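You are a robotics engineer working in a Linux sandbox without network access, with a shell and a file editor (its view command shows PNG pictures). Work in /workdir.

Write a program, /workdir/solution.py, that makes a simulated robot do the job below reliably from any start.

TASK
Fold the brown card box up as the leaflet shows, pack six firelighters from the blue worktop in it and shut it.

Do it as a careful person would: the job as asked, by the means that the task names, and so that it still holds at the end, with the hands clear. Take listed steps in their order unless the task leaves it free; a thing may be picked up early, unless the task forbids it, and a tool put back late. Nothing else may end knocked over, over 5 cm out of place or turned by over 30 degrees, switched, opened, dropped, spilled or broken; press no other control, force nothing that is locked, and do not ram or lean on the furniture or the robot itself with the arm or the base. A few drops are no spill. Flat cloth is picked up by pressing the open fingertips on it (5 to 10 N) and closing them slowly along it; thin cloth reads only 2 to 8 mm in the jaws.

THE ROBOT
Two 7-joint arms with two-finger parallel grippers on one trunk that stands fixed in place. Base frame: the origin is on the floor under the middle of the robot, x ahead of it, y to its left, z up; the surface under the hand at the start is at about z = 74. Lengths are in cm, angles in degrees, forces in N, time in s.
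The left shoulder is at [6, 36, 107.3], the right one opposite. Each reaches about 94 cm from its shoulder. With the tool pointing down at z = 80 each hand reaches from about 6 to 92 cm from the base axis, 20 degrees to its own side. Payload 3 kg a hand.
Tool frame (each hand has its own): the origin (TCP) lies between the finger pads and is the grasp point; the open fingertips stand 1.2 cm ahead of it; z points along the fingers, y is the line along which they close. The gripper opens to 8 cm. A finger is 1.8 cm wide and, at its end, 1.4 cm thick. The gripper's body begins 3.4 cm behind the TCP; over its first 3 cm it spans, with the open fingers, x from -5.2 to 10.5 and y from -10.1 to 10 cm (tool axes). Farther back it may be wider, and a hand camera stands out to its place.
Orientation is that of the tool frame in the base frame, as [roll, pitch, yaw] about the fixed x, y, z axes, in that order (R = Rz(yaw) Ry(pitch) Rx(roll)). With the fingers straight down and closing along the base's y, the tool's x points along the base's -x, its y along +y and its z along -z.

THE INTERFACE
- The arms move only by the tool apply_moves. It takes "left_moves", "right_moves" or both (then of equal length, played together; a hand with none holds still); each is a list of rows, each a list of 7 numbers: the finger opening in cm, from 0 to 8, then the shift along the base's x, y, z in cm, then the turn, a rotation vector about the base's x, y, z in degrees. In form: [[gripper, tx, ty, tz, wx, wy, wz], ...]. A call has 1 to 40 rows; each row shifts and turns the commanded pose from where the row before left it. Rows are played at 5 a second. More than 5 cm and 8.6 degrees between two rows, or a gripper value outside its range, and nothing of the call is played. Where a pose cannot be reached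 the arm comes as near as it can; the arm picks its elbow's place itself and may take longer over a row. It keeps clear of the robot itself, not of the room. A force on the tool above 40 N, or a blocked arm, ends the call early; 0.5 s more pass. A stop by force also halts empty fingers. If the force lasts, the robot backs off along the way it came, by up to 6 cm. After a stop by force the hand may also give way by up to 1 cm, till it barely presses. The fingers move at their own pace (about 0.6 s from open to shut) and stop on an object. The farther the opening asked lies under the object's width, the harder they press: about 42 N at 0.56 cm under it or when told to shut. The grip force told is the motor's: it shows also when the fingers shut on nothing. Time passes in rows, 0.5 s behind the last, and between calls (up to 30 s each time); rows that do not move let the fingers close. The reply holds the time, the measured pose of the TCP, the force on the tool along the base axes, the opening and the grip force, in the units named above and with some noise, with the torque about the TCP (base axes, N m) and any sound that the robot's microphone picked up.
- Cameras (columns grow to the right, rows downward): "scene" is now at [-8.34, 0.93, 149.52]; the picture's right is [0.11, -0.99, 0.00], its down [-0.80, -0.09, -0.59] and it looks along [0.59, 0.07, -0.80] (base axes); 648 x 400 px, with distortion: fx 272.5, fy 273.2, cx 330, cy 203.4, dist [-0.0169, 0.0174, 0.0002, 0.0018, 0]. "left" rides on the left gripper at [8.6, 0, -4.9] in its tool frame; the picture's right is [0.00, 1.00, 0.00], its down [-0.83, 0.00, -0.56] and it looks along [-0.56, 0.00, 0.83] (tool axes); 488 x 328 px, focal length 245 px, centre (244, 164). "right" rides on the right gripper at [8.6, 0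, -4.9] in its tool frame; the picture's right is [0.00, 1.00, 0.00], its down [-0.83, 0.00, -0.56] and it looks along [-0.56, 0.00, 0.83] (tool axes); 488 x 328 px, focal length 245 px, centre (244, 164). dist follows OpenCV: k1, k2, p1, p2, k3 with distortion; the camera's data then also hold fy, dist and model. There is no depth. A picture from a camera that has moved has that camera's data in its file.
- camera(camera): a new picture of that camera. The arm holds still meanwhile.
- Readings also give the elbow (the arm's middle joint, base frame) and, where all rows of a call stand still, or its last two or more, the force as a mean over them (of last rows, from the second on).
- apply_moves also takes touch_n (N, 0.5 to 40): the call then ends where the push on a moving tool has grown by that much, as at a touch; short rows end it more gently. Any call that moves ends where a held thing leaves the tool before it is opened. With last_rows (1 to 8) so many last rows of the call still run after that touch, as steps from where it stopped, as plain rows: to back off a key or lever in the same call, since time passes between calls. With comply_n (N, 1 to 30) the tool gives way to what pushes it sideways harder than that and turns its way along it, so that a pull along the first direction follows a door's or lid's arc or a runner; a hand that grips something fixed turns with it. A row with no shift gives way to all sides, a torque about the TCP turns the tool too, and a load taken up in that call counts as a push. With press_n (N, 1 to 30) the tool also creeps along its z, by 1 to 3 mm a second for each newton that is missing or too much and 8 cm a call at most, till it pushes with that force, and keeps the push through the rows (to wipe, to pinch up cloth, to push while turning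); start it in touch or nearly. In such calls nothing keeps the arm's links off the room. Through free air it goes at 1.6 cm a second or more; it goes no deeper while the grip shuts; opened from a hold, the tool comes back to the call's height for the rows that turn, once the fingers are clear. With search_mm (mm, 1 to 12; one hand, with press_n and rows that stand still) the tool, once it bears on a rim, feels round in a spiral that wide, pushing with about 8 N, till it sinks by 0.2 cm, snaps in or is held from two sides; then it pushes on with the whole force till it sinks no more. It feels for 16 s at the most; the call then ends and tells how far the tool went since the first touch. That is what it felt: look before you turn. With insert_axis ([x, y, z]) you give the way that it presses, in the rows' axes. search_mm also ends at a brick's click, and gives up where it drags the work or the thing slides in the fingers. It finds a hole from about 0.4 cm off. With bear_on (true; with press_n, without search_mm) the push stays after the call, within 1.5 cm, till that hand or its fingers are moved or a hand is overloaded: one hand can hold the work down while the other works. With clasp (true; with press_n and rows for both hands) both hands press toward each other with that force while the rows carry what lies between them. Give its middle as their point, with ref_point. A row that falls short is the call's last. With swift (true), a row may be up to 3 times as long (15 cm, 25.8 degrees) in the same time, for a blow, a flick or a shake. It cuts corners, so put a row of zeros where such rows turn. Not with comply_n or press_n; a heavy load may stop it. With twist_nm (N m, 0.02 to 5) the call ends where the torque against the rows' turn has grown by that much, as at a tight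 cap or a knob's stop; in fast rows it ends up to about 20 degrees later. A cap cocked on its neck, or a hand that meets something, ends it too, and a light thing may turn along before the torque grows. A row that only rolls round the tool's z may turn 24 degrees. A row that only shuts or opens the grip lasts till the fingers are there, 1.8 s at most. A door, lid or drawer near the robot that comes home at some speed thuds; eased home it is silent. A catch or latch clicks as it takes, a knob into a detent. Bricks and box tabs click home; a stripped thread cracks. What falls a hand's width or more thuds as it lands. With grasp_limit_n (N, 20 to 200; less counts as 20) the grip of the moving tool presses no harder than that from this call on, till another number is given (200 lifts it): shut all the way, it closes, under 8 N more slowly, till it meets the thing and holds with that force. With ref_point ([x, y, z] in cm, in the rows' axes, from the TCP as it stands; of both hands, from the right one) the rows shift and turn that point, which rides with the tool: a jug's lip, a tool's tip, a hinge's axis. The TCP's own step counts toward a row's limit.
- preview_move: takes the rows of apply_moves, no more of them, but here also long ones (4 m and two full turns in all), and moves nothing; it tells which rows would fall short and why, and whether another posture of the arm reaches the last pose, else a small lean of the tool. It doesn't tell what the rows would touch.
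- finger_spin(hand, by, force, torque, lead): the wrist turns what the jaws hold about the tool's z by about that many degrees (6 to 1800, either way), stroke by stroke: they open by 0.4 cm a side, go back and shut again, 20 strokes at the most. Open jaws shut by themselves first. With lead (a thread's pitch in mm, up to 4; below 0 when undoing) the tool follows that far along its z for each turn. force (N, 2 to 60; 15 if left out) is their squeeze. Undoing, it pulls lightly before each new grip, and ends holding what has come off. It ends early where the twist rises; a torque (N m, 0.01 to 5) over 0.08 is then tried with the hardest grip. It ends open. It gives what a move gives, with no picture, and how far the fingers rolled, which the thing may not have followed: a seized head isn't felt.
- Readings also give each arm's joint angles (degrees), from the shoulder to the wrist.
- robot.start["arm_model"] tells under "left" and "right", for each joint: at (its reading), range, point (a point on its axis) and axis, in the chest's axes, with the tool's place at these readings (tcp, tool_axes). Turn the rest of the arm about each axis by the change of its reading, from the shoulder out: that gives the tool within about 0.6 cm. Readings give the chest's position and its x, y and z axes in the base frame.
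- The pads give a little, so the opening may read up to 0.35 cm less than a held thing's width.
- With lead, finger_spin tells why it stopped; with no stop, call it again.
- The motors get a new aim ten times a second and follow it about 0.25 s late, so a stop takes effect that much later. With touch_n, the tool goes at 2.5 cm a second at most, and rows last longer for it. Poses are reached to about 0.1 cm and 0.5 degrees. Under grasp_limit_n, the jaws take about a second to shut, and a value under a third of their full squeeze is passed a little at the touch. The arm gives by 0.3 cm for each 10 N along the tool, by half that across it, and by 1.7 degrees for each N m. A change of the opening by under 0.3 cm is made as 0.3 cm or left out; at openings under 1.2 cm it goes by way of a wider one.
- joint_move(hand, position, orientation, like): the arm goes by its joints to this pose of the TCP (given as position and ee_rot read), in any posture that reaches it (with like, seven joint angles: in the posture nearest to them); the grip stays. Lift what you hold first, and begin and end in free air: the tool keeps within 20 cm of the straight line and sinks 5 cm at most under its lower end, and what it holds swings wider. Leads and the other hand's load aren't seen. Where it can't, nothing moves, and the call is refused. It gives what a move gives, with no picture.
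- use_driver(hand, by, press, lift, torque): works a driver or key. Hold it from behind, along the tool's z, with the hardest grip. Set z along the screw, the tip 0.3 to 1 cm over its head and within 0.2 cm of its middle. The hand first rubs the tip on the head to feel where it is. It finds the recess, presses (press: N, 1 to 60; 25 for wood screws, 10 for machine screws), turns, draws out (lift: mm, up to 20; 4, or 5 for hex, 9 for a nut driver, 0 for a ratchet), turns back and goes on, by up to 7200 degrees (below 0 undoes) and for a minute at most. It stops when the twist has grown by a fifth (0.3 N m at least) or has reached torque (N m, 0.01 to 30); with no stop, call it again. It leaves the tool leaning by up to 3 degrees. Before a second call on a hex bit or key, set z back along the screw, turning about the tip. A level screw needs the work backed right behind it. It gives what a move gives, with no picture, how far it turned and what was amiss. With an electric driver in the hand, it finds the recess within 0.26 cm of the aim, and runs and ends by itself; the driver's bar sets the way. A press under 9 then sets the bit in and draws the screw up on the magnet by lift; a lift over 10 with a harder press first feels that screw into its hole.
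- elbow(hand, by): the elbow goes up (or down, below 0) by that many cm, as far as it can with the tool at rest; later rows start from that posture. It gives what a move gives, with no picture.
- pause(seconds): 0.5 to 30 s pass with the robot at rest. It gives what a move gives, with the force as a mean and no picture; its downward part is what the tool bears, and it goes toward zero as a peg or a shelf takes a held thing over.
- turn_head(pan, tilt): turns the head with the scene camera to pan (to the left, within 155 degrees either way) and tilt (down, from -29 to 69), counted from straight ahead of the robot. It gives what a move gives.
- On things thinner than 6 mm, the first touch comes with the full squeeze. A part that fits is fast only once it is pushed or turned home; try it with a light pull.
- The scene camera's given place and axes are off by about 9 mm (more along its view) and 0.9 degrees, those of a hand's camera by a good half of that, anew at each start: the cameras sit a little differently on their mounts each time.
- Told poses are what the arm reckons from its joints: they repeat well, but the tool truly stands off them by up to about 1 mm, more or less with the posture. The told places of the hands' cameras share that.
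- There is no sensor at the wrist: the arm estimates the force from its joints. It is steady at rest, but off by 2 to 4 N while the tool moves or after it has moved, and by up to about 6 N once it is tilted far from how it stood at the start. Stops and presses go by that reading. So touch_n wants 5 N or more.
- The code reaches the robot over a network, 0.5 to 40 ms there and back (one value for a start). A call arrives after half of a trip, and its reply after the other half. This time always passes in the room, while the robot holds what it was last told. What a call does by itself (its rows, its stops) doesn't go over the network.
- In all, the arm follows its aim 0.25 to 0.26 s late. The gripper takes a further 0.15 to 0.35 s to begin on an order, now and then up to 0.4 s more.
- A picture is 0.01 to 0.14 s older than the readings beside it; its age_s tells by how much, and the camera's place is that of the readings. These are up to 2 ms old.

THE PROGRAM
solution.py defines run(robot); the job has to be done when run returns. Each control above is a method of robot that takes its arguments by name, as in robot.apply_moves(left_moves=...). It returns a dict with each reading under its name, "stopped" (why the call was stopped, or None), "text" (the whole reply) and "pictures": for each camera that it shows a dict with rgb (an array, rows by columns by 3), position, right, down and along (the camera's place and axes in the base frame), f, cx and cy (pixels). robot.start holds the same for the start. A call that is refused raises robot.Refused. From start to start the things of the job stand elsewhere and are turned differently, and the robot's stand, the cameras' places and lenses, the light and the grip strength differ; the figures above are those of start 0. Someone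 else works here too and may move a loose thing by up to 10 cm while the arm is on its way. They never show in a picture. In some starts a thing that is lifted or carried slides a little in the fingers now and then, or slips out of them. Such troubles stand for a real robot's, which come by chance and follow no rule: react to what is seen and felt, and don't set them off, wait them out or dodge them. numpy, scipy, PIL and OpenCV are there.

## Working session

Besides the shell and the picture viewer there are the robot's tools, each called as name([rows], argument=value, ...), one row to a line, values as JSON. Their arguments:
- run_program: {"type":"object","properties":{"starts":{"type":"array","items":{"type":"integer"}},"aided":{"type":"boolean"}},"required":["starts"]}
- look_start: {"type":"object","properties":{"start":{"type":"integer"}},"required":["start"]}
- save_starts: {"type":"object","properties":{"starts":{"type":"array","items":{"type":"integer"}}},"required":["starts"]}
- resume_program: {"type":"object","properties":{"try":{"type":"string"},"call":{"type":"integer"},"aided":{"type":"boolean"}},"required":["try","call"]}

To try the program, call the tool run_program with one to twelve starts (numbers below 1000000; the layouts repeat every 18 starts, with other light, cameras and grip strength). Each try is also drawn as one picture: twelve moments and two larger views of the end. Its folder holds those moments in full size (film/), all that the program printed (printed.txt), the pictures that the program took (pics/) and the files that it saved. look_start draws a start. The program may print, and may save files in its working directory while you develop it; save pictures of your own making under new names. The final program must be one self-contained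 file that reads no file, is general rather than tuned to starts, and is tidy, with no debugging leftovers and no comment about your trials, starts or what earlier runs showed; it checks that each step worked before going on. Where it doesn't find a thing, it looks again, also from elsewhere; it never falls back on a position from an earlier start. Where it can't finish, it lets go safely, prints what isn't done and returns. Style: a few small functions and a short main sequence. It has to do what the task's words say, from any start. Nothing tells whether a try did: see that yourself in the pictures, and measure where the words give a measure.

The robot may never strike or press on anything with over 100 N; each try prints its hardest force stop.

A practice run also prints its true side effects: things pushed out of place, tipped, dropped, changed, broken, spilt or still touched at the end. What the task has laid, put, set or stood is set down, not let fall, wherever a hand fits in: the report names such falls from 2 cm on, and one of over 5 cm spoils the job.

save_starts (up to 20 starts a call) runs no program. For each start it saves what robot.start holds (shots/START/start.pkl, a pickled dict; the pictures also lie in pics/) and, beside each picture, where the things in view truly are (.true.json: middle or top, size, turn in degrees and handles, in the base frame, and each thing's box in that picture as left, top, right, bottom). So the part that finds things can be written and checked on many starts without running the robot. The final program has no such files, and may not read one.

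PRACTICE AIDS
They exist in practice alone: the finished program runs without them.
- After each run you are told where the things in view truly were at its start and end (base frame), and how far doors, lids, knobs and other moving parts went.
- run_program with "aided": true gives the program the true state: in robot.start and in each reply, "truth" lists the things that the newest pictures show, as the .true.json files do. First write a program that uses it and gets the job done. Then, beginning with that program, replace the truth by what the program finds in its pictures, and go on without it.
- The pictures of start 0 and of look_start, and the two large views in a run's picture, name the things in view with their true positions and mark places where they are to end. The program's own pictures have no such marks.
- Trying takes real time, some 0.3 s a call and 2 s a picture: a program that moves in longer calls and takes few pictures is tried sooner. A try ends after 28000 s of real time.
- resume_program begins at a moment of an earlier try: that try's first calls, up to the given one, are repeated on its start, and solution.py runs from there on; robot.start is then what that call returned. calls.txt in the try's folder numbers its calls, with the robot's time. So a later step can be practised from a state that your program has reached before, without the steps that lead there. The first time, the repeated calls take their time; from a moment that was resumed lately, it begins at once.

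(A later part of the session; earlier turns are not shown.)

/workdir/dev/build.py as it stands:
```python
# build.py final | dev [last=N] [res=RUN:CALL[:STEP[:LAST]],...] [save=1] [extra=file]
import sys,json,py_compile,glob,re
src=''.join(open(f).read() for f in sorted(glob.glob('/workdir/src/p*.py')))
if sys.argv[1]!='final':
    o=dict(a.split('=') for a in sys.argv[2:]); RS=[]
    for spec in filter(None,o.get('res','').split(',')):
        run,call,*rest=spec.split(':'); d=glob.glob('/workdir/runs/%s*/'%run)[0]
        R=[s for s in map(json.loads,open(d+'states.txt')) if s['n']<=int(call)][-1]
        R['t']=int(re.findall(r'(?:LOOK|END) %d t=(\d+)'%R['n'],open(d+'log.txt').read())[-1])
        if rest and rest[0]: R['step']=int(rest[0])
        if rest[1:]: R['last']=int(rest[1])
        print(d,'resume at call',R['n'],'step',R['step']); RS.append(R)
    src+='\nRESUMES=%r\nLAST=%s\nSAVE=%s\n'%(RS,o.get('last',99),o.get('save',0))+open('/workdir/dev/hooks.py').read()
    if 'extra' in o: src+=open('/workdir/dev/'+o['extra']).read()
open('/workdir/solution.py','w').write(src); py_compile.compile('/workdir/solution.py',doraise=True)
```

```bash
cd /workdir && python3 dev/build.py dev && cp -r src src_068
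```

```text
(no output)
```

run_program(starts=[8,9,13,14,15,16,17,18,19,23,24], aided=true)

```text
start 8: the program ran to its end; ended at 1596 s after 807 calls; force stops 0; side effects: none; picture: runs/068_start8/film.png
truly, at the start (base frame, cm): brown card box middle [47.5, -12.0, 74.1], turned -86.0 degrees; firelighter middle [51.2, -34.1, 75.3], turned 177.0 degrees; brown card box inside top [47.7, -12.0, 74.3], turned -86.0 degrees; firelighter middle [43.8, -31.4, 75.3], turned 69.0 degrees; firelighter middle [38.1, 9.4, 75.3], turned -52.0 degrees; firelighter middle [55.9, 7.3, 75.3], turned -18.0 degrees; firelighter middle [38.0, -41.0, 75.3], turned 79.0 degrees; firelighter middle [37.2, 20.0, 75.3], turned -52.0 degrees; brown card box left back ear middle [55.7, -0.2, 74.1], turned to 0.0 degrees (shut 90.0, open 0.0); brown card box left lid wing middle [64.7, -0.5, 74.1], turned to 0.0 degrees (shut 90.0, open 0.0); brown card box left side middle [46.7, -0.9, 74.1], turned to 0.0 degrees (shut 90.0, open 0.0); brown card box back wall middle [56.6, -11.3, 74.1], turned to -0.0 degrees (shut 90.0, open 0.0); brown card box lid middle [65.2, -10.7, 74.1], turned to 0.0 degrees (shut 90.0, open 0.0); brown card box right side middle [48.3, -23.1, 74.1], turned to 0.0 degrees (shut 90.0, open 0.0); brown card box right back ear middle [57.3, -22.4, 74.1], turned to 0.0 degrees (shut 90.0, open 0.0); brown card box right front ear middle [39.1, -23.7, 74.1], turned to 0.0 degrees (shut 90.0, open 0.0)
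truly, at the end (base frame, cm): brown card box inside top [45.1, 6.1, 74.3], turned 180.0 degrees; brown card box wall top middle [45.1, 13.1, 78.1], turned to 86.1 degrees (shut 90.0, open 0.0); brown card box front wall middle [45.1, 13.4, 76.1], turned to 89.2 degrees (shut 90.0, open 0.0); brown card box inner wall middle [45.1, 12.7, 76.2], turned to 92.8 degrees (shut 90.0, open 0.0); brown card box lid flap middle [45.1, 12.3, 76.4], turned to 86.5 degrees (shut 90.0, open 0.0); brown card box lid middle [45.1, 5.6, 78.0], turned to 92.9 degrees (shut 90.0, open 0.0); brown card box left side middle [54.2, 6.2, 76.1], turned to 90.6 degrees (shut 90.0, open 0.0); brown card box right lid wing middle [36.5, 5.9, 76.6], turned to 93.8 degrees (shut 90.0, open 0.0); brown card box right side middle [35.9, 6.3, 76.1], turned to 89.0 degrees (shut 90.0, open 0.0)
truly, parts that move: brown card box left back ear turns from 90 (shut) to 0 (open) degrees: 0 at the start, -44.9 to 138.8 on the way, 89.3 at the end; brown card box left lid wing turns from 90 (shut) to 0 (open) degrees: 0 at the start, 0 to 159.7 on the way, 90 at the end; brown card box left side turns from 90 (shut) to 0 (open) degrees: 0 at the start, 0 to 152.6 on the way, 90.6 at the end; brown card box back wall turns from 90 (shut) to 0 (open) degrees: -0 at the start, -0.4 to 90.6 on the way, 87.5 at the end; brown card box lid turns from 90 (shut) to 0 (open) degrees: 0 at the start, -0.6 to 92.9 on the way, 92.9 at the end; brown card box right side turns from 90 (shut) to 0 (open) degrees: 0 at the start, 0 to 147.3 on the way, 89 at the end; brown card box right back ear turns from 90 (shut) to 0 (open) degrees: 0 at the start, -26.9 to 140.1 on the way, 89.3 at the end; brown card box right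 front ear turns from 90 (shut) to 0 (open) degrees: 0 at the start, -26.4 to 140.6 on the way, 89.5 at the end
The box is folded, packed and shut.

start 9: the program ran to its end; ended at 1596 s after 808 calls; force stops 0; side effects: none; picture: runs/068_start9/film.png
truly, at the start (base frame, cm): brown card box middle [48.0, -7.9, 74.1], turned -91.0 degrees; firelighter middle [53.5, 17.8, 75.3], turned -3.0 degrees; brown card box inside top [48.2, -7.9, 74.3], turned -91.0 degrees; firelighter middle [34.3, 18.5, 75.3], turned -32.0 degrees; firelighter middle [42.8, 11.0, 75.3], turned -101.0 degrees; firelighter middle [34.5, -40.5, 75.3], turned 128.0 degrees; firelighter middle [45.5, -29.5, 75.3], turned 167.0 degrees; firelighter middle [35.5, -32.3, 75.3], turned 89.0 degrees; brown card box left back ear middle [57.3, 3.0, 74.1], turned to 0.0 degrees (shut 90.0, open 0.0); brown card box right back ear middle [56.8, -19.2, 74.1], turned to 0.0 degrees (shut 90.0, open 0.0); brown card box left lid wing middle [66.2, 1.8, 74.1], turned to 0.0 degrees (shut 90.0, open 0.0); brown card box right side middle [47.8, -19.0, 74.1], turned to 0.0 degrees (shut 90.0, open 0.0); brown card box left side middle [48.3, 3.2, 74.1], turned to 0.0 degrees (shut 90.0, open 0.0); brown card box right lid wing middle [65.8, -18.5, 74.1], turned to 0.0 degrees (shut 90.0, open 0.0); brown card box right front ear middle [38.5, -18.8, 74.1], turned to 0.0 degrees (shut 90.0, open 0.0); brown card box back wall middle [57.1, -8.1, 74.1], turned to -0.0 degrees (shut 90.0, open 0.0)
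truly, at the end (base frame, cm): brown card box inside top [44.8, 5.9, 74.3], turned -180.0 degrees; brown card box wall top middle [44.8, 13.0, 78.1], turned to 85.8 degrees (shut 90.0, open 0.0); brown card box front wall middle [44.8, 13.3, 76.1], turned to 89.2 degrees (shut 90.0, open 0.0); brown card box inner wall middle [44.8, 12.6, 76.2], turned to 93.1 degrees (shut 90.0, open 0.0); brown card box lid flap middle [44.8, 12.1, 76.6], turned to 86.1 degrees (shut 90.0, open 0.0); brown card box left side middle [54.0, 6.1, 76.1], turned to 90.2 degrees (shut 90.0, open 0.0); brown card box lid middle [44.8, 5.4, 78.1], turned to 93.1 degrees (shut 90.0, open 0.0)
truly, parts that move: brown card box left back ear turns from 90 (shut) to 0 (open) degrees: 0 at the start, -49.6 to 139.9 on the way, 89.3 at the end; brown card box right back ear turns from 90 (shut) to 0 (open) degrees: 0 at the start, -33.6 to 139.6 on the way, 89.2 at the end; brown card box left lid wing turns from 90 (shut) to 0 (open) degrees: 0 at the start, 0 to 154.4 on the way, 90.1 at the end; brown card box right side turns from 90 (shut) to 0 (open) degrees: 0 at the start, 0 to 149.5 on the way, 89 at the end; brown card box left side turns from 90 (shut) to 0 (open) degrees: 0 at the start, 0 to 154 on the way, 90.2 at the end; brown card box right lid wing turns from 90 (shut) to 0 (open) degrees: 0 at the start, 0 to 157.2 on the way, 93.1 at the end; brown card box right front ear turns from 90 (shut) to 0 (open) degrees: 0 at the start, -33 to 138.4 on the way, 89.5 at the end; brown card box back wall turns from 90 (shut) to 0 (open) degrees: -0 at the start, -0.1 to 90.6 on the way, 86.7 at the end
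The box is folded, packed and shut.

start 13: the program ran to its end; ended at 1598 s after 810 calls; force stops 1, the hardest at 40 N; side effects: none; picture: runs/068_start13/film.png
truly, at the start (base frame, cm): brown card box middle [41.6, 8.0, 74.1], turned -96.0 degrees; firelighter middle [34.0, -10.1, 75.3], turned 65.0 degrees; brown card box inside top [41.8, 8.0, 74.3], turned -96.0 degrees; firelighter middle [61.6, 24.0, 75.3], turned -18.0 degrees; firelighter middle [35.3, 27.9, 75.3], turned -60.0 degrees; firelighter middle [37.1, -27.0, 75.3], turned 135.0 degrees; firelighter middle [46.3, 28.0, 75.3], turned -89.0 degrees; firelighter middle [51.1, -19.0, 75.3], turned -165.0 degrees; brown card box right lid wing middle [58.5, -3.9, 74.1], turned to 0.0 degrees (shut 90.0, open 0.0); brown card box lid flap middle [67.4, 5.4, 74.1], turned to 0.0 degrees (shut 90.0, open 0.0); brown card box right back ear middle [49.5, -3.9, 74.1], turned to 0.0 degrees (shut 90.0, open 0.0); brown card box left back ear middle [51.8, 18.2, 74.1], turned to 0.0 degrees (shut 90.0, open 0.0); brown card box left side middle [42.8, 19.1, 74.1], turned to 0.0 degrees (shut 90.0, open 0.0); brown card box lid middle [59.3, 6.3, 74.1], turned to 0.0 degrees (shut 90.0, open 0.0); brown card box left lid wing middle [60.6, 16.3, 74.1], turned to 0.0 degrees (shut 90.0, open 0.0); leaflet middle [88.8, 7.8, 87.3], turned -92.0 degrees
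truly, at the end (base frame, cm): brown card box inside top [44.9, 5.9, 74.3], turned -179.0 degrees; brown card box wall top middle [44.9, 12.9, 78.1], turned to 85.6 degrees (shut 90.0, open 0.0); brown card box front wall middle [44.9, 13.2, 76.1], turned to 89.2 degrees (shut 90.0, open 0.0); brown card box inner wall middle [44.9, 12.5, 76.2], turned to 93.4 degrees (shut 90.0, open 0.0); brown card box lid flap middle [44.9, 12.1, 76.4], turned to 85.5 degrees (shut 90.0, open 0.0); brown card box left side middle [54.1, 6.1, 76.1], turned to 89.6 degrees (shut 90.0, open 0.0); brown card box lid middle [45.0, 5.3, 78.0], turned to 93.8 degrees (shut 90.0, open 0.0)
truly, parts that move: brown card box right lid wing turns from 90 (shut) to 0 (open) degrees: 0 at the start, 0 to 157.1 on the way, 92.9 at the end; brown card box lid flap turns from 90 (shut) to 0 (open) degrees: 0 at the start, 0 to 117.5 on the way, 85.5 at the end; brown card box right back ear turns from 90 (shut) to 0 (open) degrees: 0 at the start, -26.3 to 139.3 on the way, 89.3 at the end; brown card box left back ear turns from 90 (shut) to 0 (open) degrees: 0 at the start, -28 to 139.9 on the way, 89.2 at the end; brown card box left side turns from 90 (shut) to 0 (open) degrees: 0 at the start, 0 to 148.1 on the way, 89.6 at the end; brown card box lid turns from 90 (shut) to 0 (open) degrees: 0 at the start, -0.7 to 93.8 on the way, 93.8 at the end; brown card box left lid wing turns from 90 (shut) to 0 (open) degrees: 0 at the start, 0 to 157.6 on the way, 90 at the end; brown card box left front ear turns from 90 (shut) to 0 (open) degrees: 0 at the start, -27.8 to 139.6 on the way, 89.5 at the end
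The box is folded, packed and shut.

start 14: the program ran to its end; ended at 1601 s after 833 calls; force stops 1, the hardest at 40 N; side effects: none; picture: runs/068_start14/film.png
truly, at the start (base frame, cm): brown card box middle [52.7, -4.3, 74.1], turned -82.0 degrees; firelighter middle [61.5, 29.7, 75.3], turned -48.0 degrees; brown card box inside top [52.9, -4.3, 74.3], turned -82.0 degrees; firelighter middle [53.5, -41.0, 75.3], turned 82.0 degrees; firelighter middle [60.6, -32.3, 75.3], turned 154.0 degrees; firelighter middle [57.8, 20.1, 75.3], turned 5.0 degrees; firelighter middle [38.9, -23.1, 75.3], turned 90.0 degrees; firelighter middle [47.5, 17.2, 75.3], turned -123.0 degrees; brown card box right front ear middle [45.1, -16.6, 74.1], turned to 0.0 degrees (shut 90.0, open 0.0); brown card box right side middle [54.2, -15.3, 74.1], turned to 0.0 degrees (shut 90.0, open 0.0); brown card box right back ear middle [63.2, -14.0, 74.1], turned to 0.0 degrees (shut 90.0, open 0.0); brown card box left back ear middle [60.1, 7.9, 74.1], turned to 0.0 degrees (shut 90.0, open 0.0); brown card box front wall middle [43.7, -5.5, 74.1], turned to -0.0 degrees (shut 90.0, open 0.0); brown card box wall top middle [41.4, -5.9, 74.1], turned to -0.0 degrees (shut 90.0, open 0.0); brown card box inner wall middle [39.2, -6.2, 74.1], turned to 0.0 degrees (shut 90.0, open 0.0); brown card box left side middle [51.2, 6.7, 74.1], turned to 0.0 degrees (shut 90.0, open 0.0)
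truly, at the end (base frame, cm): brown card box inside top [45.0, 6.1, 74.3], turned -180.0 degrees; brown card box wall top middle [44.9, 13.1, 78.1], turned to 85.9 degrees (shut 90.0, open 0.0); brown card box front wall middle [44.9, 13.5, 76.1], turned to 89.2 degrees (shut 90.0, open 0.0); brown card box inner wall middle [44.9, 12.7, 76.2], turned to 93.0 degrees (shut 90.0, open 0.0); brown card box lid flap middle [44.9, 12.3, 76.2], turned to 85.5 degrees (shut 90.0, open 0.0); brown card box left side middle [54.1, 6.3, 76.1], turned to 90.2 degrees (shut 90.0, open 0.0); brown card box lid middle [45.0, 5.6, 77.9], turned to 94.0 degrees (shut 90.0, open 0.0)
truly, parts that move: brown card box right front ear turns from 90 (shut) to 0 (open) degrees: 0 at the start, -27.8 to 141 on the way, 89.5 at the end; brown card box right side turns from 90 (shut) to 0 (open) degrees: 0 at the start, 0 to 148 on the way, 89.2 at the end; brown card box right back ear turns from 90 (shut) to 0 (open) degrees: 0 at the start, -27.8 to 138.2 on the way, 89.3 at the end; brown card box left back ear turns from 90 (shut) to 0 (open) degrees: 0 at the start, -28.1 to 139 on the way, 89.3 at the end; brown card box front wall turns from 90 (shut) to 0 (open) degrees: -0 at the start, -0.4 to 90.7 on the way, 89.2 at the end; brown card box wall top turns from 90 (shut) to 0 (open) degrees: -0 at the start, -0.1 to 96.9 on the way, 85.9 at the end; brown card box inner wall turns from 90 (shut) to 0 (open) degrees: 0 at the start, 0 to 109.2 on the way, 93 at the end; brown card box left side turns from 90 (shut) to 0 (open) degrees: 0 at the start, 0 to 148.1 on the way, 90.2 at the end
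raising the left side: the fingers missed their hold
The box is folded, packed and shut.

start 15: the program ran to its end; ended at 1578 s after 806 calls; force stops 0; side effects: none; picture: runs/068_start15/film.png
truly, at the start (base frame, cm): brown card box middle [44.9, -5.6, 74.1], turned -73.0 degrees; firelighter middle [32.9, -26.1, 75.3], turned 30.0 degrees; brown card box inside top [45.0, -5.5, 74.3], turned -73.0 degrees; firelighter middle [57.8, -32.8, 75.3], turned 117.0 degrees; firelighter middle [53.1, 25.8, 75.3], turned 41.0 degrees; firelighter middle [53.0, -22.6, 75.3], turned 174.0 degrees; firelighter middle [36.3, 34.7, 75.3], turned -46.0 degrees; firelighter middle [33.2, 26.2, 75.3], turned -52.0 degrees; brown card box right side middle [48.1, -16.2, 74.1], turned to 0.0 degrees (shut 90.0, open 0.0); brown card box right front ear middle [39.2, -18.8, 74.1], turned to 0.0 degrees (shut 90.0, open 0.0); brown card box right back ear middle [56.7, -13.6, 74.1], turned to 0.0 degrees (shut 90.0, open 0.0); brown card box left back ear middle [50.4, 7.6, 74.1], turned to 0.0 degrees (shut 90.0, open 0.0); brown card box left lid wing middle [59.2, 9.3, 74.1], turned to 0.0 degrees (shut 90.0, open 0.0); brown card box left side middle [41.7, 5.1, 74.1], turned to 0.0 degrees (shut 90.0, open 0.0); brown card box front wall middle [36.1, -8.2, 74.1], turned to -0.0 degrees (shut 90.0, open 0.0); brown card box wall top middle [33.9, -8.8, 74.1], turned to -0.0 degrees (shut 90.0, open 0.0)
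truly, at the end (base frame, cm): brown card box inside top [45.1, 6.1, 74.3], turned 180.0 degrees; brown card box wall top middle [45.1, 13.1, 78.1], turned to 85.6 degrees (shut 90.0, open 0.0); brown card box front wall middle [45.1, 13.4, 76.1], turned to 89.2 degrees (shut 90.0, open 0.0); brown card box inner wall middle [45.1, 12.7, 76.2], turned to 93.3 degrees (shut 90.0, open 0.0); brown card box lid flap middle [45.1, 12.3, 76.4], turned to 85.5 degrees (shut 90.0, open 0.0); brown card box left side middle [54.2, 6.3, 76.1], turned to 90.7 degrees (shut 90.0, open 0.0); brown card box lid middle [45.1, 5.5, 78.0], turned to 93.8 degrees (shut 90.0, open 0.0); brown card box right lid wing middle [36.5, 5.8, 76.5], turned to 94.6 degrees (shut 90.0, open 0.0)
truly, parts that move: brown card box right side turns from 90 (shut) to 0 (open) degrees: 0 at the start, 0 to 146.8 on the way, 89.1 at the end; brown card box right front ear turns from 90 (shut) to 0 (open) degrees: 0 at the start, -25.1 to 138.9 on the way, 89.5 at the end; brown card box right back ear turns from 90 (shut) to 0 (open) degrees: 0 at the start, -25.6 to 141.3 on the way, 89.2 at the end; brown card box left back ear turns from 90 (shut) to 0 (open) degrees: 0 at the start, -28.5 to 140.4 on the way, 89.3 at the end; brown card box left lid wing turns from 90 (shut) to 0 (open) degrees: 0 at the start, 0 to 157.5 on the way, 90.3 at the end; brown card box left side turns from 90 (shut) to 0 (open) degrees: 0 at the start, 0 to 148.2 on the way, 90.7 at the end; brown card box front wall turns from 90 (shut) to 0 (open) degrees: -0 at the start, -0.8 to 91 on the way, 89.2 at the end; brown card box wall top turns from 90 (shut) to 0 (open) degrees: -0 at the start, -0 to 96.9 on the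 way, 85.6 at the end
The box is folded, packed and shut.

start 16: the program ran to its end; ended at 1585 s after 809 calls; force stops 1, the hardest at 40 N; side effects: none; picture: runs/068_start16/film.png
truly, at the start (base frame, cm): brown card box middle [50.8, 9.3, 74.1], turned -122.0 degrees; firelighter middle [60.8, -20.7, 75.3], turned 133.0 degrees; brown card box inside top [51.0, 9.2, 74.3], turned -122.0 degrees; firelighter middle [58.8, 31.0, 75.3], turned 18.0 degrees; firelighter middle [36.7, 28.8, 75.3], turned -64.0 degrees; firelighter middle [47.6, -28.9, 75.3], turned 89.0 degrees; firelighter middle [50.1, -18.1, 75.3], turned 76.0 degrees; firelighter middle [40.3, 39.1, 75.3], turned -23.0 degrees; brown card box left front ear middle [48.8, 23.6, 74.1], turned to 0.0 degrees (shut 90.0, open 0.0); brown card box right lid wing middle [60.8, -8.8, 74.1], turned to 0.0 degrees (shut 90.0, open 0.0); brown card box right back ear middle [52.7, -4.9, 74.1], turned to 0.0 degrees (shut 90.0, open 0.0); brown card box left side middle [56.7, 18.7, 74.1], turned to 0.0 degrees (shut 90.0, open 0.0); brown card box right side middle [45.0, -0.2, 74.1], turned to 0.0 degrees (shut 90.0, open 0.0); brown card box lid middle [65.9, -0.1, 74.1], turned to 0.0 degrees (shut 90.0, open 0.0); brown card box wall top middle [41.1, 15.3, 74.1], turned to -0.0 degrees (shut 90.0, open 0.0); brown card box inner wall middle [39.2, 16.5, 74.1], turned to 0.0 degrees (shut 90.0, open 0.0)
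truly, at the end (base frame, cm): brown card box inside top [44.9, 6.0, 74.3], turned 180.0 degrees; brown card box wall top middle [45.0, 13.0, 78.1], turned to 84.8 degrees (shut 90.0, open 0.0); brown card box front wall middle [45.0, 13.3, 76.1], turned to 89.2 degrees (shut 90.0, open 0.0); brown card box inner wall middle [45.0, 12.6, 76.2], turned to 94.1 degrees (shut 90.0, open 0.0); brown card box lid flap middle [45.0, 12.1, 76.2], turned to 84.9 degrees (shut 90.0, open 0.0); brown card box left side middle [54.1, 6.0, 76.1], turned to 89.8 degrees (shut 90.0, open 0.0); brown card box lid middle [44.9, 5.4, 77.9], turned to 94.5 degrees (shut 90.0, open 0.0)
truly, parts that move: brown card box left front ear turns from 90 (shut) to 0 (open) degrees: 0 at the start, -48.5 to 140.6 on the way, 89.5 at the end; brown card box right lid wing turns from 90 (shut) to 0 (open) degrees: 0 at the start, 0 to 156.4 on the way, 92.3 at the end; brown card box right back ear turns from 90 (shut) to 0 (open) degrees: 0 at the start, -29.3 to 138.8 on the way, 89.2 at the end; brown card box left side turns from 90 (shut) to 0 (open) degrees: 0 at the start, 0 to 153.8 on the way, 89.8 at the end; brown card box right side turns from 90 (shut) to 0 (open) degrees: 0 at the start, 0 to 148.4 on the way, 89.2 at the end; brown card box lid turns from 90 (shut) to 0 (open) degrees: 0 at the start, -0.7 to 94.5 on the way, 94.5 at the end; brown card box wall top turns from 90 (shut) to 0 (open) degrees: -0 at the start, -0.1 to 97.6 on the way, 84.8 at the end; brown card box inner wall turns from 90 (shut) to 0 (open) degrees: 0 at the start, 0 to 109.3 on the way, 94.1 at the end
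The box is folded, packed and shut.

start 17: the program ran to its end; ended at 1584 s after 812 calls; force stops 0; side effects: none; picture: runs/068_start17/film.png
truly, at the start (base frame, cm): brown card box middle [46.2, 6.2, 74.1], turned -104.0 degrees; firelighter middle [37.4, 27.7, 75.3], turned -97.0 degrees; brown card box inside top [46.3, 6.2, 74.3], turned -104.0 degrees; firelighter middle [50.7, -22.7, 75.3], turned 128.0 degrees; firelighter middle [38.9, -16.8, 75.3], turned 94.0 degrees; firelighter middle [56.4, 35.3, 75.3], turned -80.0 degrees; firelighter middle [67.4, 26.8, 75.3], turned 28.0 degrees; firelighter middle [40.9, -26.2, 75.3], turned 118.0 degrees; brown card box right back ear middle [52.4, -6.7, 74.1], turned to 0.0 degrees (shut 90.0, open 0.0); brown card box right lid wing middle [61.2, -7.9, 74.1], turned to 0.0 degrees (shut 90.0, open 0.0); brown card box left side middle [48.8, 17.0, 74.1], turned to 0.0 degrees (shut 90.0, open 0.0); brown card box left front ear middle [39.8, 19.2, 74.1], turned to 0.0 degrees (shut 90.0, open 0.0); brown card box right side middle [43.5, -4.6, 74.1], turned to 0.0 degrees (shut 90.0, open 0.0); brown card box left back ear middle [57.6, 14.9, 74.1], turned to 0.0 degrees (shut 90.0, open 0.0); brown card box lid middle [63.4, 2.0, 74.1], turned to 0.0 degrees (shut 90.0, open 0.0); brown card box back wall middle [55.0, 4.1, 74.1], turned to -0.0 degrees (shut 90.0, open 0.0)
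truly, at the end (base frame, cm): brown card box inside top [44.8, 6.1, 74.3], turned 179.0 degrees; brown card box wall top middle [44.9, 13.1, 78.1], turned to 85.2 degrees (shut 90.0, open 0.0); brown card box front wall middle [44.9, 13.4, 76.1], turned to 89.2 degrees (shut 90.0, open 0.0); brown card box inner wall middle [44.9, 12.7, 76.2], turned to 93.8 degrees (shut 90.0, open 0.0); brown card box lid flap middle [44.9, 12.3, 76.4], turned to 85.4 degrees (shut 90.0, open 0.0); brown card box left side middle [54.0, 6.2, 76.1], turned to 90.2 degrees (shut 90.0, open 0.0); brown card box lid middle [44.8, 5.5, 78.0], turned to 93.9 degrees (shut 90.0, open 0.0); brown card box right lid wing middle [36.2, 5.9, 76.5], turned to 92.2 degrees (shut 90.0, open 0.0); brown card box right side middle [35.7, 6.3, 76.1], turned to 89.2 degrees (shut 90.0, open 0.0)
truly, parts that move: brown card box right back ear turns from 90 (shut) to 0 (open) degrees: 0 at the start, -25.7 to 139.2 on the way, 89.2 at the end; brown card box right lid wing turns from 90 (shut) to 0 (open) degrees: 0 at the start, 0 to 155.6 on the way, 92.2 at the end; brown card box left side turns from 90 (shut) to 0 (open) degrees: 0 at the start, 0 to 152.3 on the way, 90.2 at the end; brown card box left front ear turns from 90 (shut) to 0 (open) degrees: 0 at the start, -43.3 to 139.5 on the way, 89.5 at the end; brown card box right side turns from 90 (shut) to 0 (open) degrees: 0 at the start, 0 to 146.9 on the way, 89.2 at the end; brown card box left back ear turns from 90 (shut) to 0 (open) degrees: 0 at the start, -43.9 to 140.1 on the way, 89.3 at the end; brown card box lid turns from 90 (shut) to 0 (open) degrees: 0 at the start, -0.7 to 93.9 on the way, 93.9 at the end; brown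 card box back wall turns from 90 (shut) to 0 (open) degrees: -0 at the start, -0.9 to 90.6 on the way, 86.8 at the end
The box is folded, packed and shut.

start 18: the program ran to its end; ended at 1664 s after 858 calls; force stops 3, the hardest at 42 N; side effects: none; picture: runs/068_start18/film.png
truly, at the start (base frame, cm): brown card box middle [46.7, -3.9, 74.1], turned -89.0 degrees; firelighter middle [53.0, 23.5, 75.3], turned 40.0 degrees; brown card box inside top [46.9, -3.9, 74.3], turned -89.0 degrees; firelighter middle [55.4, -31.7, 75.3], turned 83.0 degrees; firelighter middle [44.1, 21.3, 75.3], turned -89.0 degrees; firelighter middle [40.4, 34.0, 75.3], turned -60.0 degrees; firelighter middle [42.8, -21.9, 75.3], turned 54.0 degrees; firelighter middle [52.6, -22.6, 75.3], turned 177.0 degrees; brown card box right lid wing middle [64.8, -13.8, 74.1], turned to 0.0 degrees (shut 90.0, open 0.0); brown card box right back ear middle [55.9, -14.8, 74.1], turned to 0.0 degrees (shut 90.0, open 0.0); brown card box right side middle [46.8, -15.0, 74.1], turned to 0.0 degrees (shut 90.0, open 0.0); brown card box lid middle [64.4, -3.6, 74.1], turned to 0.0 degrees (shut 90.0, open 0.0); brown card box left side middle [46.6, 7.2, 74.1], turned to 0.0 degrees (shut 90.0, open 0.0); brown card box back wall middle [55.8, -3.8, 74.1], turned to -0.0 degrees (shut 90.0, open 0.0); brown card box left back ear middle [55.6, 7.3, 74.1], turned to 0.0 degrees (shut 90.0, open 0.0); brown card box lid flap middle [72.6, -3.5, 74.1], turned to 0.0 degrees (shut 90.0, open 0.0)
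truly, at the end (base frame, cm): brown card box middle [45.3, 9.8, 74.1], turned 179.0 degrees; firelighter middle [45.4, 12.0, 75.6], turned -179.0 degrees; brown card box inside top [45.3, 9.6, 74.3], turned 179.0 degrees; firelighter middle [40.2, 12.0, 75.6], turned -40.0 degrees; firelighter middle [40.2, 6.8, 75.6], turned 86.0 degrees; firelighter middle [50.2, 6.7, 75.6], turned -51.0 degrees; firelighter middle [45.5, 6.8, 75.6], turned -8.0 degrees; firelighter middle [50.4, 11.7, 75.6], turned -150.0 degrees; brown card box wall top middle [45.4, 16.6, 78.1], turned to 86.4 degrees (shut 90.0, open 0.0); brown card box front wall middle [45.4, 17.0, 76.1], turned to 89.2 degrees (shut 90.0, open 0.0); brown card box inner wall middle [45.4, 16.2, 76.2], turned to 92.6 degrees (shut 90.0, open 0.0); brown card box lid flap middle [45.2, 3.1, 90.8], turned to 68.5 degrees (shut 90.0, open 0.0); brown card box left side middle [54.5, 9.7, 76.1], turned to 90.1 degrees (shut 90.0, open 0.0); brown card box left lid wing middle [54.0, 2.3, 83.9], turned to 87.9 degrees (shut 90.0, open 0.0); brown card box right side middle [36.2, 9.9, 76.1], turned to 89.8 degrees (shut 90.0, open 0.0); brown card box lid middle [45.2, 0.9, 83.8], turned to 44.7 degrees (shut 90.0, open 0.0)
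truly, parts that move: brown card box right lid wing turns from 90 (shut) to 0 (open) degrees: 0 at the start, 0 to 157 on the way, 89.8 at the end; brown card box right back ear turns from 90 (shut) to 0 (open) degrees: 0 at the start, -31.6 to 138 on the way, 88.1 at the end; brown card box right side turns from 90 (shut) to 0 (open) degrees: 0 at the start, 0 to 149 on the way, 89.8 at the end; brown card box lid turns from 90 (shut) to 0 (open) degrees: 0 at the start, -0.7 to 81.9 on the way, 44.7 at the end; brown card box left side turns from 90 (shut) to 0 (open) degrees: 0 at the start, 0 to 148.7 on the way, 90.1 at the end; brown card box back wall turns from 90 (shut) to 0 (open) degrees: -0 at the start, -0.8 to 90.7 on the way, 57.7 at the end; brown card box left back ear turns from 90 (shut) to 0 (open) degrees: 0 at the start, -30.3 to 138.8 on the way, 88.2 at the end; brown card box lid flap turns from 90 (shut) to 0 (open) degrees: 0 at the start, 0 to 117.8 on the way, 68.5 at the end
shutting the lid: stopped in row 6 (right hand): the force on the tool passed its limit at 42 N (the readings are from after the stop); the commanded pose is now the measured one
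shutting the lid: stopped in row 7 (right hand): the force on the tool passed its limit at 41 N (the readings are from after the stop); the commanded pose is now the measured one
Stopped: shutting the lid did not succeed. Not done: shut the lid

start 19: the program ran to its end; ended at 1570 s after 812 calls; force stops 0; side effects: none; picture: runs/068_start19/film.png
truly, at the start (base frame, cm): brown card box middle [46.3, -0.4, 74.1], turned -125.0 degrees; firelighter middle [37.2, 35.0, 75.3], turned -6.0 degrees; brown card box inside top [46.5, -0.5, 74.3], turned -125.0 degrees; firelighter middle [37.4, 24.2, 75.3], turned -78.0 degrees; firelighter middle [58.5, -30.3, 75.3], turned 84.0 degrees; firelighter middle [50.2, -28.5, 75.3], turned 168.0 degrees; firelighter middle [32.3, -26.0, 75.3], turned 84.0 degrees; firelighter middle [45.2, 28.1, 75.3], turned 3.0 degrees; brown card box right back ear middle [47.4, -14.6, 74.1], turned to 0.0 degrees (shut 90.0, open 0.0); brown card box right lid wing middle [55.3, -19.0, 74.1], turned to 0.0 degrees (shut 90.0, open 0.0); brown card box back wall middle [53.8, -5.6, 74.1], turned to -0.0 degrees (shut 90.0, open 0.0); brown card box lid middle [60.9, -10.5, 74.1], turned to 0.0 degrees (shut 90.0, open 0.0); brown card box right side middle [40.0, -9.5, 74.1], turned to 0.0 degrees (shut 90.0, open 0.0); brown card box lid flap middle [67.6, -15.1, 74.1], turned to 0.0 degrees (shut 90.0, open 0.0); brown card box left side middle [52.7, 8.8, 74.1], turned to 0.0 degrees (shut 90.0, open 0.0); brown card box left front ear middle [45.0, 14.0, 74.1], turned to 0.0 degrees (shut 90.0, open 0.0)
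truly, at the end (base frame, cm): brown card box inside top [44.8, 5.8, 74.3], turned 180.0 degrees; brown card box wall top middle [44.8, 12.9, 78.1], turned to 87.4 degrees (shut 90.0, open 0.0); brown card box front wall middle [44.8, 13.2, 76.1], turned to 89.2 degrees (shut 90.0, open 0.0); brown card box inner wall middle [44.8, 12.5, 76.2], turned to 91.5 degrees (shut 90.0, open 0.0); brown card box lid flap middle [44.8, 12.1, 76.5], turned to 86.8 degrees (shut 90.0, open 0.0); brown card box left side middle [54.0, 6.0, 76.1], turned to 89.2 degrees (shut 90.0, open 0.0); brown card box lid middle [44.8, 5.4, 78.0], turned to 92.7 degrees (shut 90.0, open 0.0)
truly, parts that move: brown card box right back ear turns from 90 (shut) to 0 (open) degrees: 0 at the start, -31.6 to 138.3 on the way, 89.3 at the end; brown card box right lid wing turns from 90 (shut) to 0 (open) degrees: 0 at the start, 0 to 159.6 on the way, 94.8 at the end; brown card box back wall turns from 90 (shut) to 0 (open) degrees: -0 at the start, -0.8 to 90.3 on the way, 87.6 at the end; brown card box lid turns from 90 (shut) to 0 (open) degrees: 0 at the start, -0.6 to 92.7 on the way, 92.7 at the end; brown card box right side turns from 90 (shut) to 0 (open) degrees: 0 at the start, 0 to 149 on the way, 89 at the end; brown card box lid flap turns from 90 (shut) to 0 (open) degrees: 0 at the start, 0 to 117.4 on the way, 86.8 at the end; brown card box left side turns from 90 (shut) to 0 (open) degrees: 0 at the start, 0 to 148.4 on the way, 89.2 at the end; brown card box left front ear turns from 90 (shut) to 0 (open) degrees: 0 at the start, -28.6 to 138.7 on the way, 89.5 at the end
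The box is folded, packed and shut.

start 23: the program ran to its end; ended at 1609 s after 813 calls; force stops 0; side effects: none; picture: runs/068_start23/film.png
truly, at the start (base frame, cm): brown card box middle [49.6, 12.4, 74.1], turned -109.0 degrees; firelighter middle [54.6, 40.4, 75.3], turned -25.0 degrees; brown card box inside top [49.7, 12.3, 74.3], turned -109.0 degrees; firelighter middle [43.0, -6.9, 75.3], turned 58.0 degrees; firelighter middle [63.8, 30.2, 75.3], turned 50.0 degrees; firelighter middle [42.1, 31.7, 75.3], turned -68.0 degrees; firelighter middle [58.3, -9.6, 75.3], turned 127.0 degrees; firelighter middle [49.3, -25.5, 75.3], turned 105.0 degrees; brown card box left side middle [53.2, 22.9, 74.1], turned to 0.0 degrees (shut 90.0, open 0.0); brown card box left front ear middle [44.5, 25.9, 74.1], turned to 0.0 degrees (shut 90.0, open 0.0); brown card box left back ear middle [61.7, 19.9, 74.1], turned to 0.0 degrees (shut 90.0, open 0.0); brown card box front wall middle [40.9, 15.4, 74.1], turned to -0.0 degrees (shut 90.0, open 0.0); brown card box wall top middle [38.8, 16.1, 74.1], turned to -0.0 degrees (shut 90.0, open 0.0); brown card box back wall middle [58.2, 9.4, 74.1], turned to -0.0 degrees (shut 90.0, open 0.0); brown card box inner wall middle [36.7, 16.9, 74.1], turned to 0.0 degrees (shut 90.0, open 0.0); brown card box left lid wing middle [69.9, 16.1, 74.1], turned to 0.0 degrees (shut 90.0, open 0.0)
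truly, at the end (base frame, cm): brown card box inside top [44.8, 5.9, 74.3], turned 180.0 degrees; brown card box wall top middle [44.8, 12.9, 78.1], turned to 86.5 degrees (shut 90.0, open 0.0); brown card box front wall middle [44.8, 13.2, 76.1], turned to 89.2 degrees (shut 90.0, open 0.0); brown card box inner wall middle [44.8, 12.5, 76.2], turned to 92.5 degrees (shut 90.0, open 0.0); brown card box lid flap middle [44.8, 12.1, 76.5], turned to 86.0 degrees (shut 90.0, open 0.0); brown card box left side middle [54.0, 6.0, 76.1], turned to 89.8 degrees (shut 90.0, open 0.0); brown card box lid middle [44.8, 5.3, 78.1], turned to 93.2 degrees (shut 90.0, open 0.0)
truly, parts that move: brown card box left side turns from 90 (shut) to 0 (open) degrees: 0 at the start, 0 to 151.7 on the way, 89.8 at the end; brown card box left front ear turns from 90 (shut) to 0 (open) degrees: 0 at the start, -41.1 to 140.6 on the way, 89.5 at the end; brown card box left back ear turns from 90 (shut) to 0 (open) degrees: 0 at the start, -41.6 to 138.3 on the way, 89.2 at the end; brown card box front wall turns from 90 (shut) to 0 (open) degrees: -0 at the start, -0.1 to 90.7 on the way, 89.2 at the end; brown card box wall top turns from 90 (shut) to 0 (open) degrees: -0 at the start, -0.1 to 97.3 on the way, 86.5 at the end; brown card box back wall turns from 90 (shut) to 0 (open) degrees: -0 at the start, -0.3 to 89.7 on the way, 86.7 at the end; brown card box inner wall turns from 90 (shut) to 0 (open) degrees: 0 at the start, 0 to 108.6 on the way, 92.5 at the end; brown card box left lid wing turns from 90 (shut) to 0 (open) degrees: 0 at the start, 0 to 159 on the way, 90.3 at the end
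The box is folded, packed and shut.

start 24: the program ran to its end; ended at 1583 s after 815 calls; force stops 1, the hardest at 40 N; side effects: none; picture: runs/068_start24/film.png
truly, at the start (base frame, cm): brown card box middle [53.0, -2.3, 74.1], turned -71.0 degrees; firelighter middle [63.0, 18.0, 75.3], turned 10.0 degrees; brown card box inside top [53.1, -2.2, 74.3], turned -71.0 degrees; firelighter middle [50.6, 16.1, 75.3], turned -88.0 degrees; firelighter middle [63.6, 24.9, 75.3], turned -76.0 degrees; firelighter middle [75.6, -21.0, 75.3], turned 178.0 degrees; firelighter middle [50.5, -23.9, 75.3], turned 73.0 degrees; firelighter middle [44.3, -31.2, 75.3], turned 84.0 degrees; brown card box right front ear middle [48.0, -15.8, 74.1], turned to 0.0 degrees (shut 90.0, open 0.0); brown card box right side middle [56.7, -12.8, 74.1], turned to 0.0 degrees (shut 90.0, open 0.0); brown card box left back ear middle [57.8, 11.2, 74.1], turned to 0.0 degrees (shut 90.0, open 0.0); brown card box left side middle [49.3, 8.2, 74.1], turned to 0.0 degrees (shut 90.0, open 0.0); brown card box wall top middle [42.2, -6.1, 74.1], turned to -0.0 degrees (shut 90.0, open 0.0); brown card box inner wall middle [40.1, -6.8, 74.1], turned to 0.0 degrees (shut 90.0, open 0.0); brown card box front wall middle [44.4, -5.3, 74.1], turned to -0.0 degrees (shut 90.0, open 0.0); brown card box left lid wing middle [66.5, 13.3, 74.1], turned to 0.0 degrees (shut 90.0, open 0.0)
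truly, at the end (base frame, cm): brown card box inside top [49.2, 6.0, 74.3], turned -180.0 degrees; brown card box wall top middle [49.2, 13.0, 78.1], turned to 85.9 degrees (shut 90.0, open 0.0); brown card box front wall middle [49.2, 13.3, 76.1], turned to 89.2 degrees (shut 90.0, open 0.0); brown card box inner wall middle [49.2, 12.6, 76.2], turned to 93.1 degrees (shut 90.0, open 0.0); brown card box lid flap middle [49.2, 12.2, 76.4], turned to 87.1 degrees (shut 90.0, open 0.0); brown card box lid middle [49.2, 5.5, 78.0], turned to 92.5 degrees (shut 90.0, open 0.0); brown card box left side middle [58.3, 6.2, 76.1], turned to 90.4 degrees (shut 90.0, open 0.0); brown card box right lid wing middle [40.6, 5.7, 76.5], turned to 92.4 degrees (shut 90.0, open 0.0); brown card box right side middle [40.0, 6.1, 76.1], turned to 89.0 degrees (shut 90.0, open 0.0)
truly, parts that move: brown card box right front ear turns from 90 (shut) to 0 (open) degrees: 0 at the start, -22.4 to 139 on the way, 89.5 at the end; brown card box right side turns from 90 (shut) to 0 (open) degrees: 0 at the start, 0 to 145.8 on the way, 89 at the end; brown card box left back ear turns from 90 (shut) to 0 (open) degrees: 0 at the start, -30.2 to 139.6 on the way, 89.4 at the end; brown card box left side turns from 90 (shut) to 0 (open) degrees: 0 at the start, 0 to 148.7 on the way, 90.4 at the end; brown card box wall top turns from 90 (shut) to 0 (open) degrees: -0 at the start, -0.1 to 97.6 on the way, 85.9 at the end; brown card box inner wall turns from 90 (shut) to 0 (open) degrees: 0 at the start, 0 to 106.9 on the way, 93.1 at the end; brown card box front wall turns from 90 (shut) to 0 (open) degrees: -0 at the start, -0.5 to 90.7 on the way, 89.2 at the end; brown card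 box left lid wing turns from 90 (shut) to 0 (open) degrees: 0 at the start, 0 to 156.6 on the way, 89.7 at the end
moving the box: stopped in row 19 (right hand): the force on the tool passed its limit at 40 N (the readings are from after the stop); the commanded pose is now the measured one
The box is folded, packed and shut.
```

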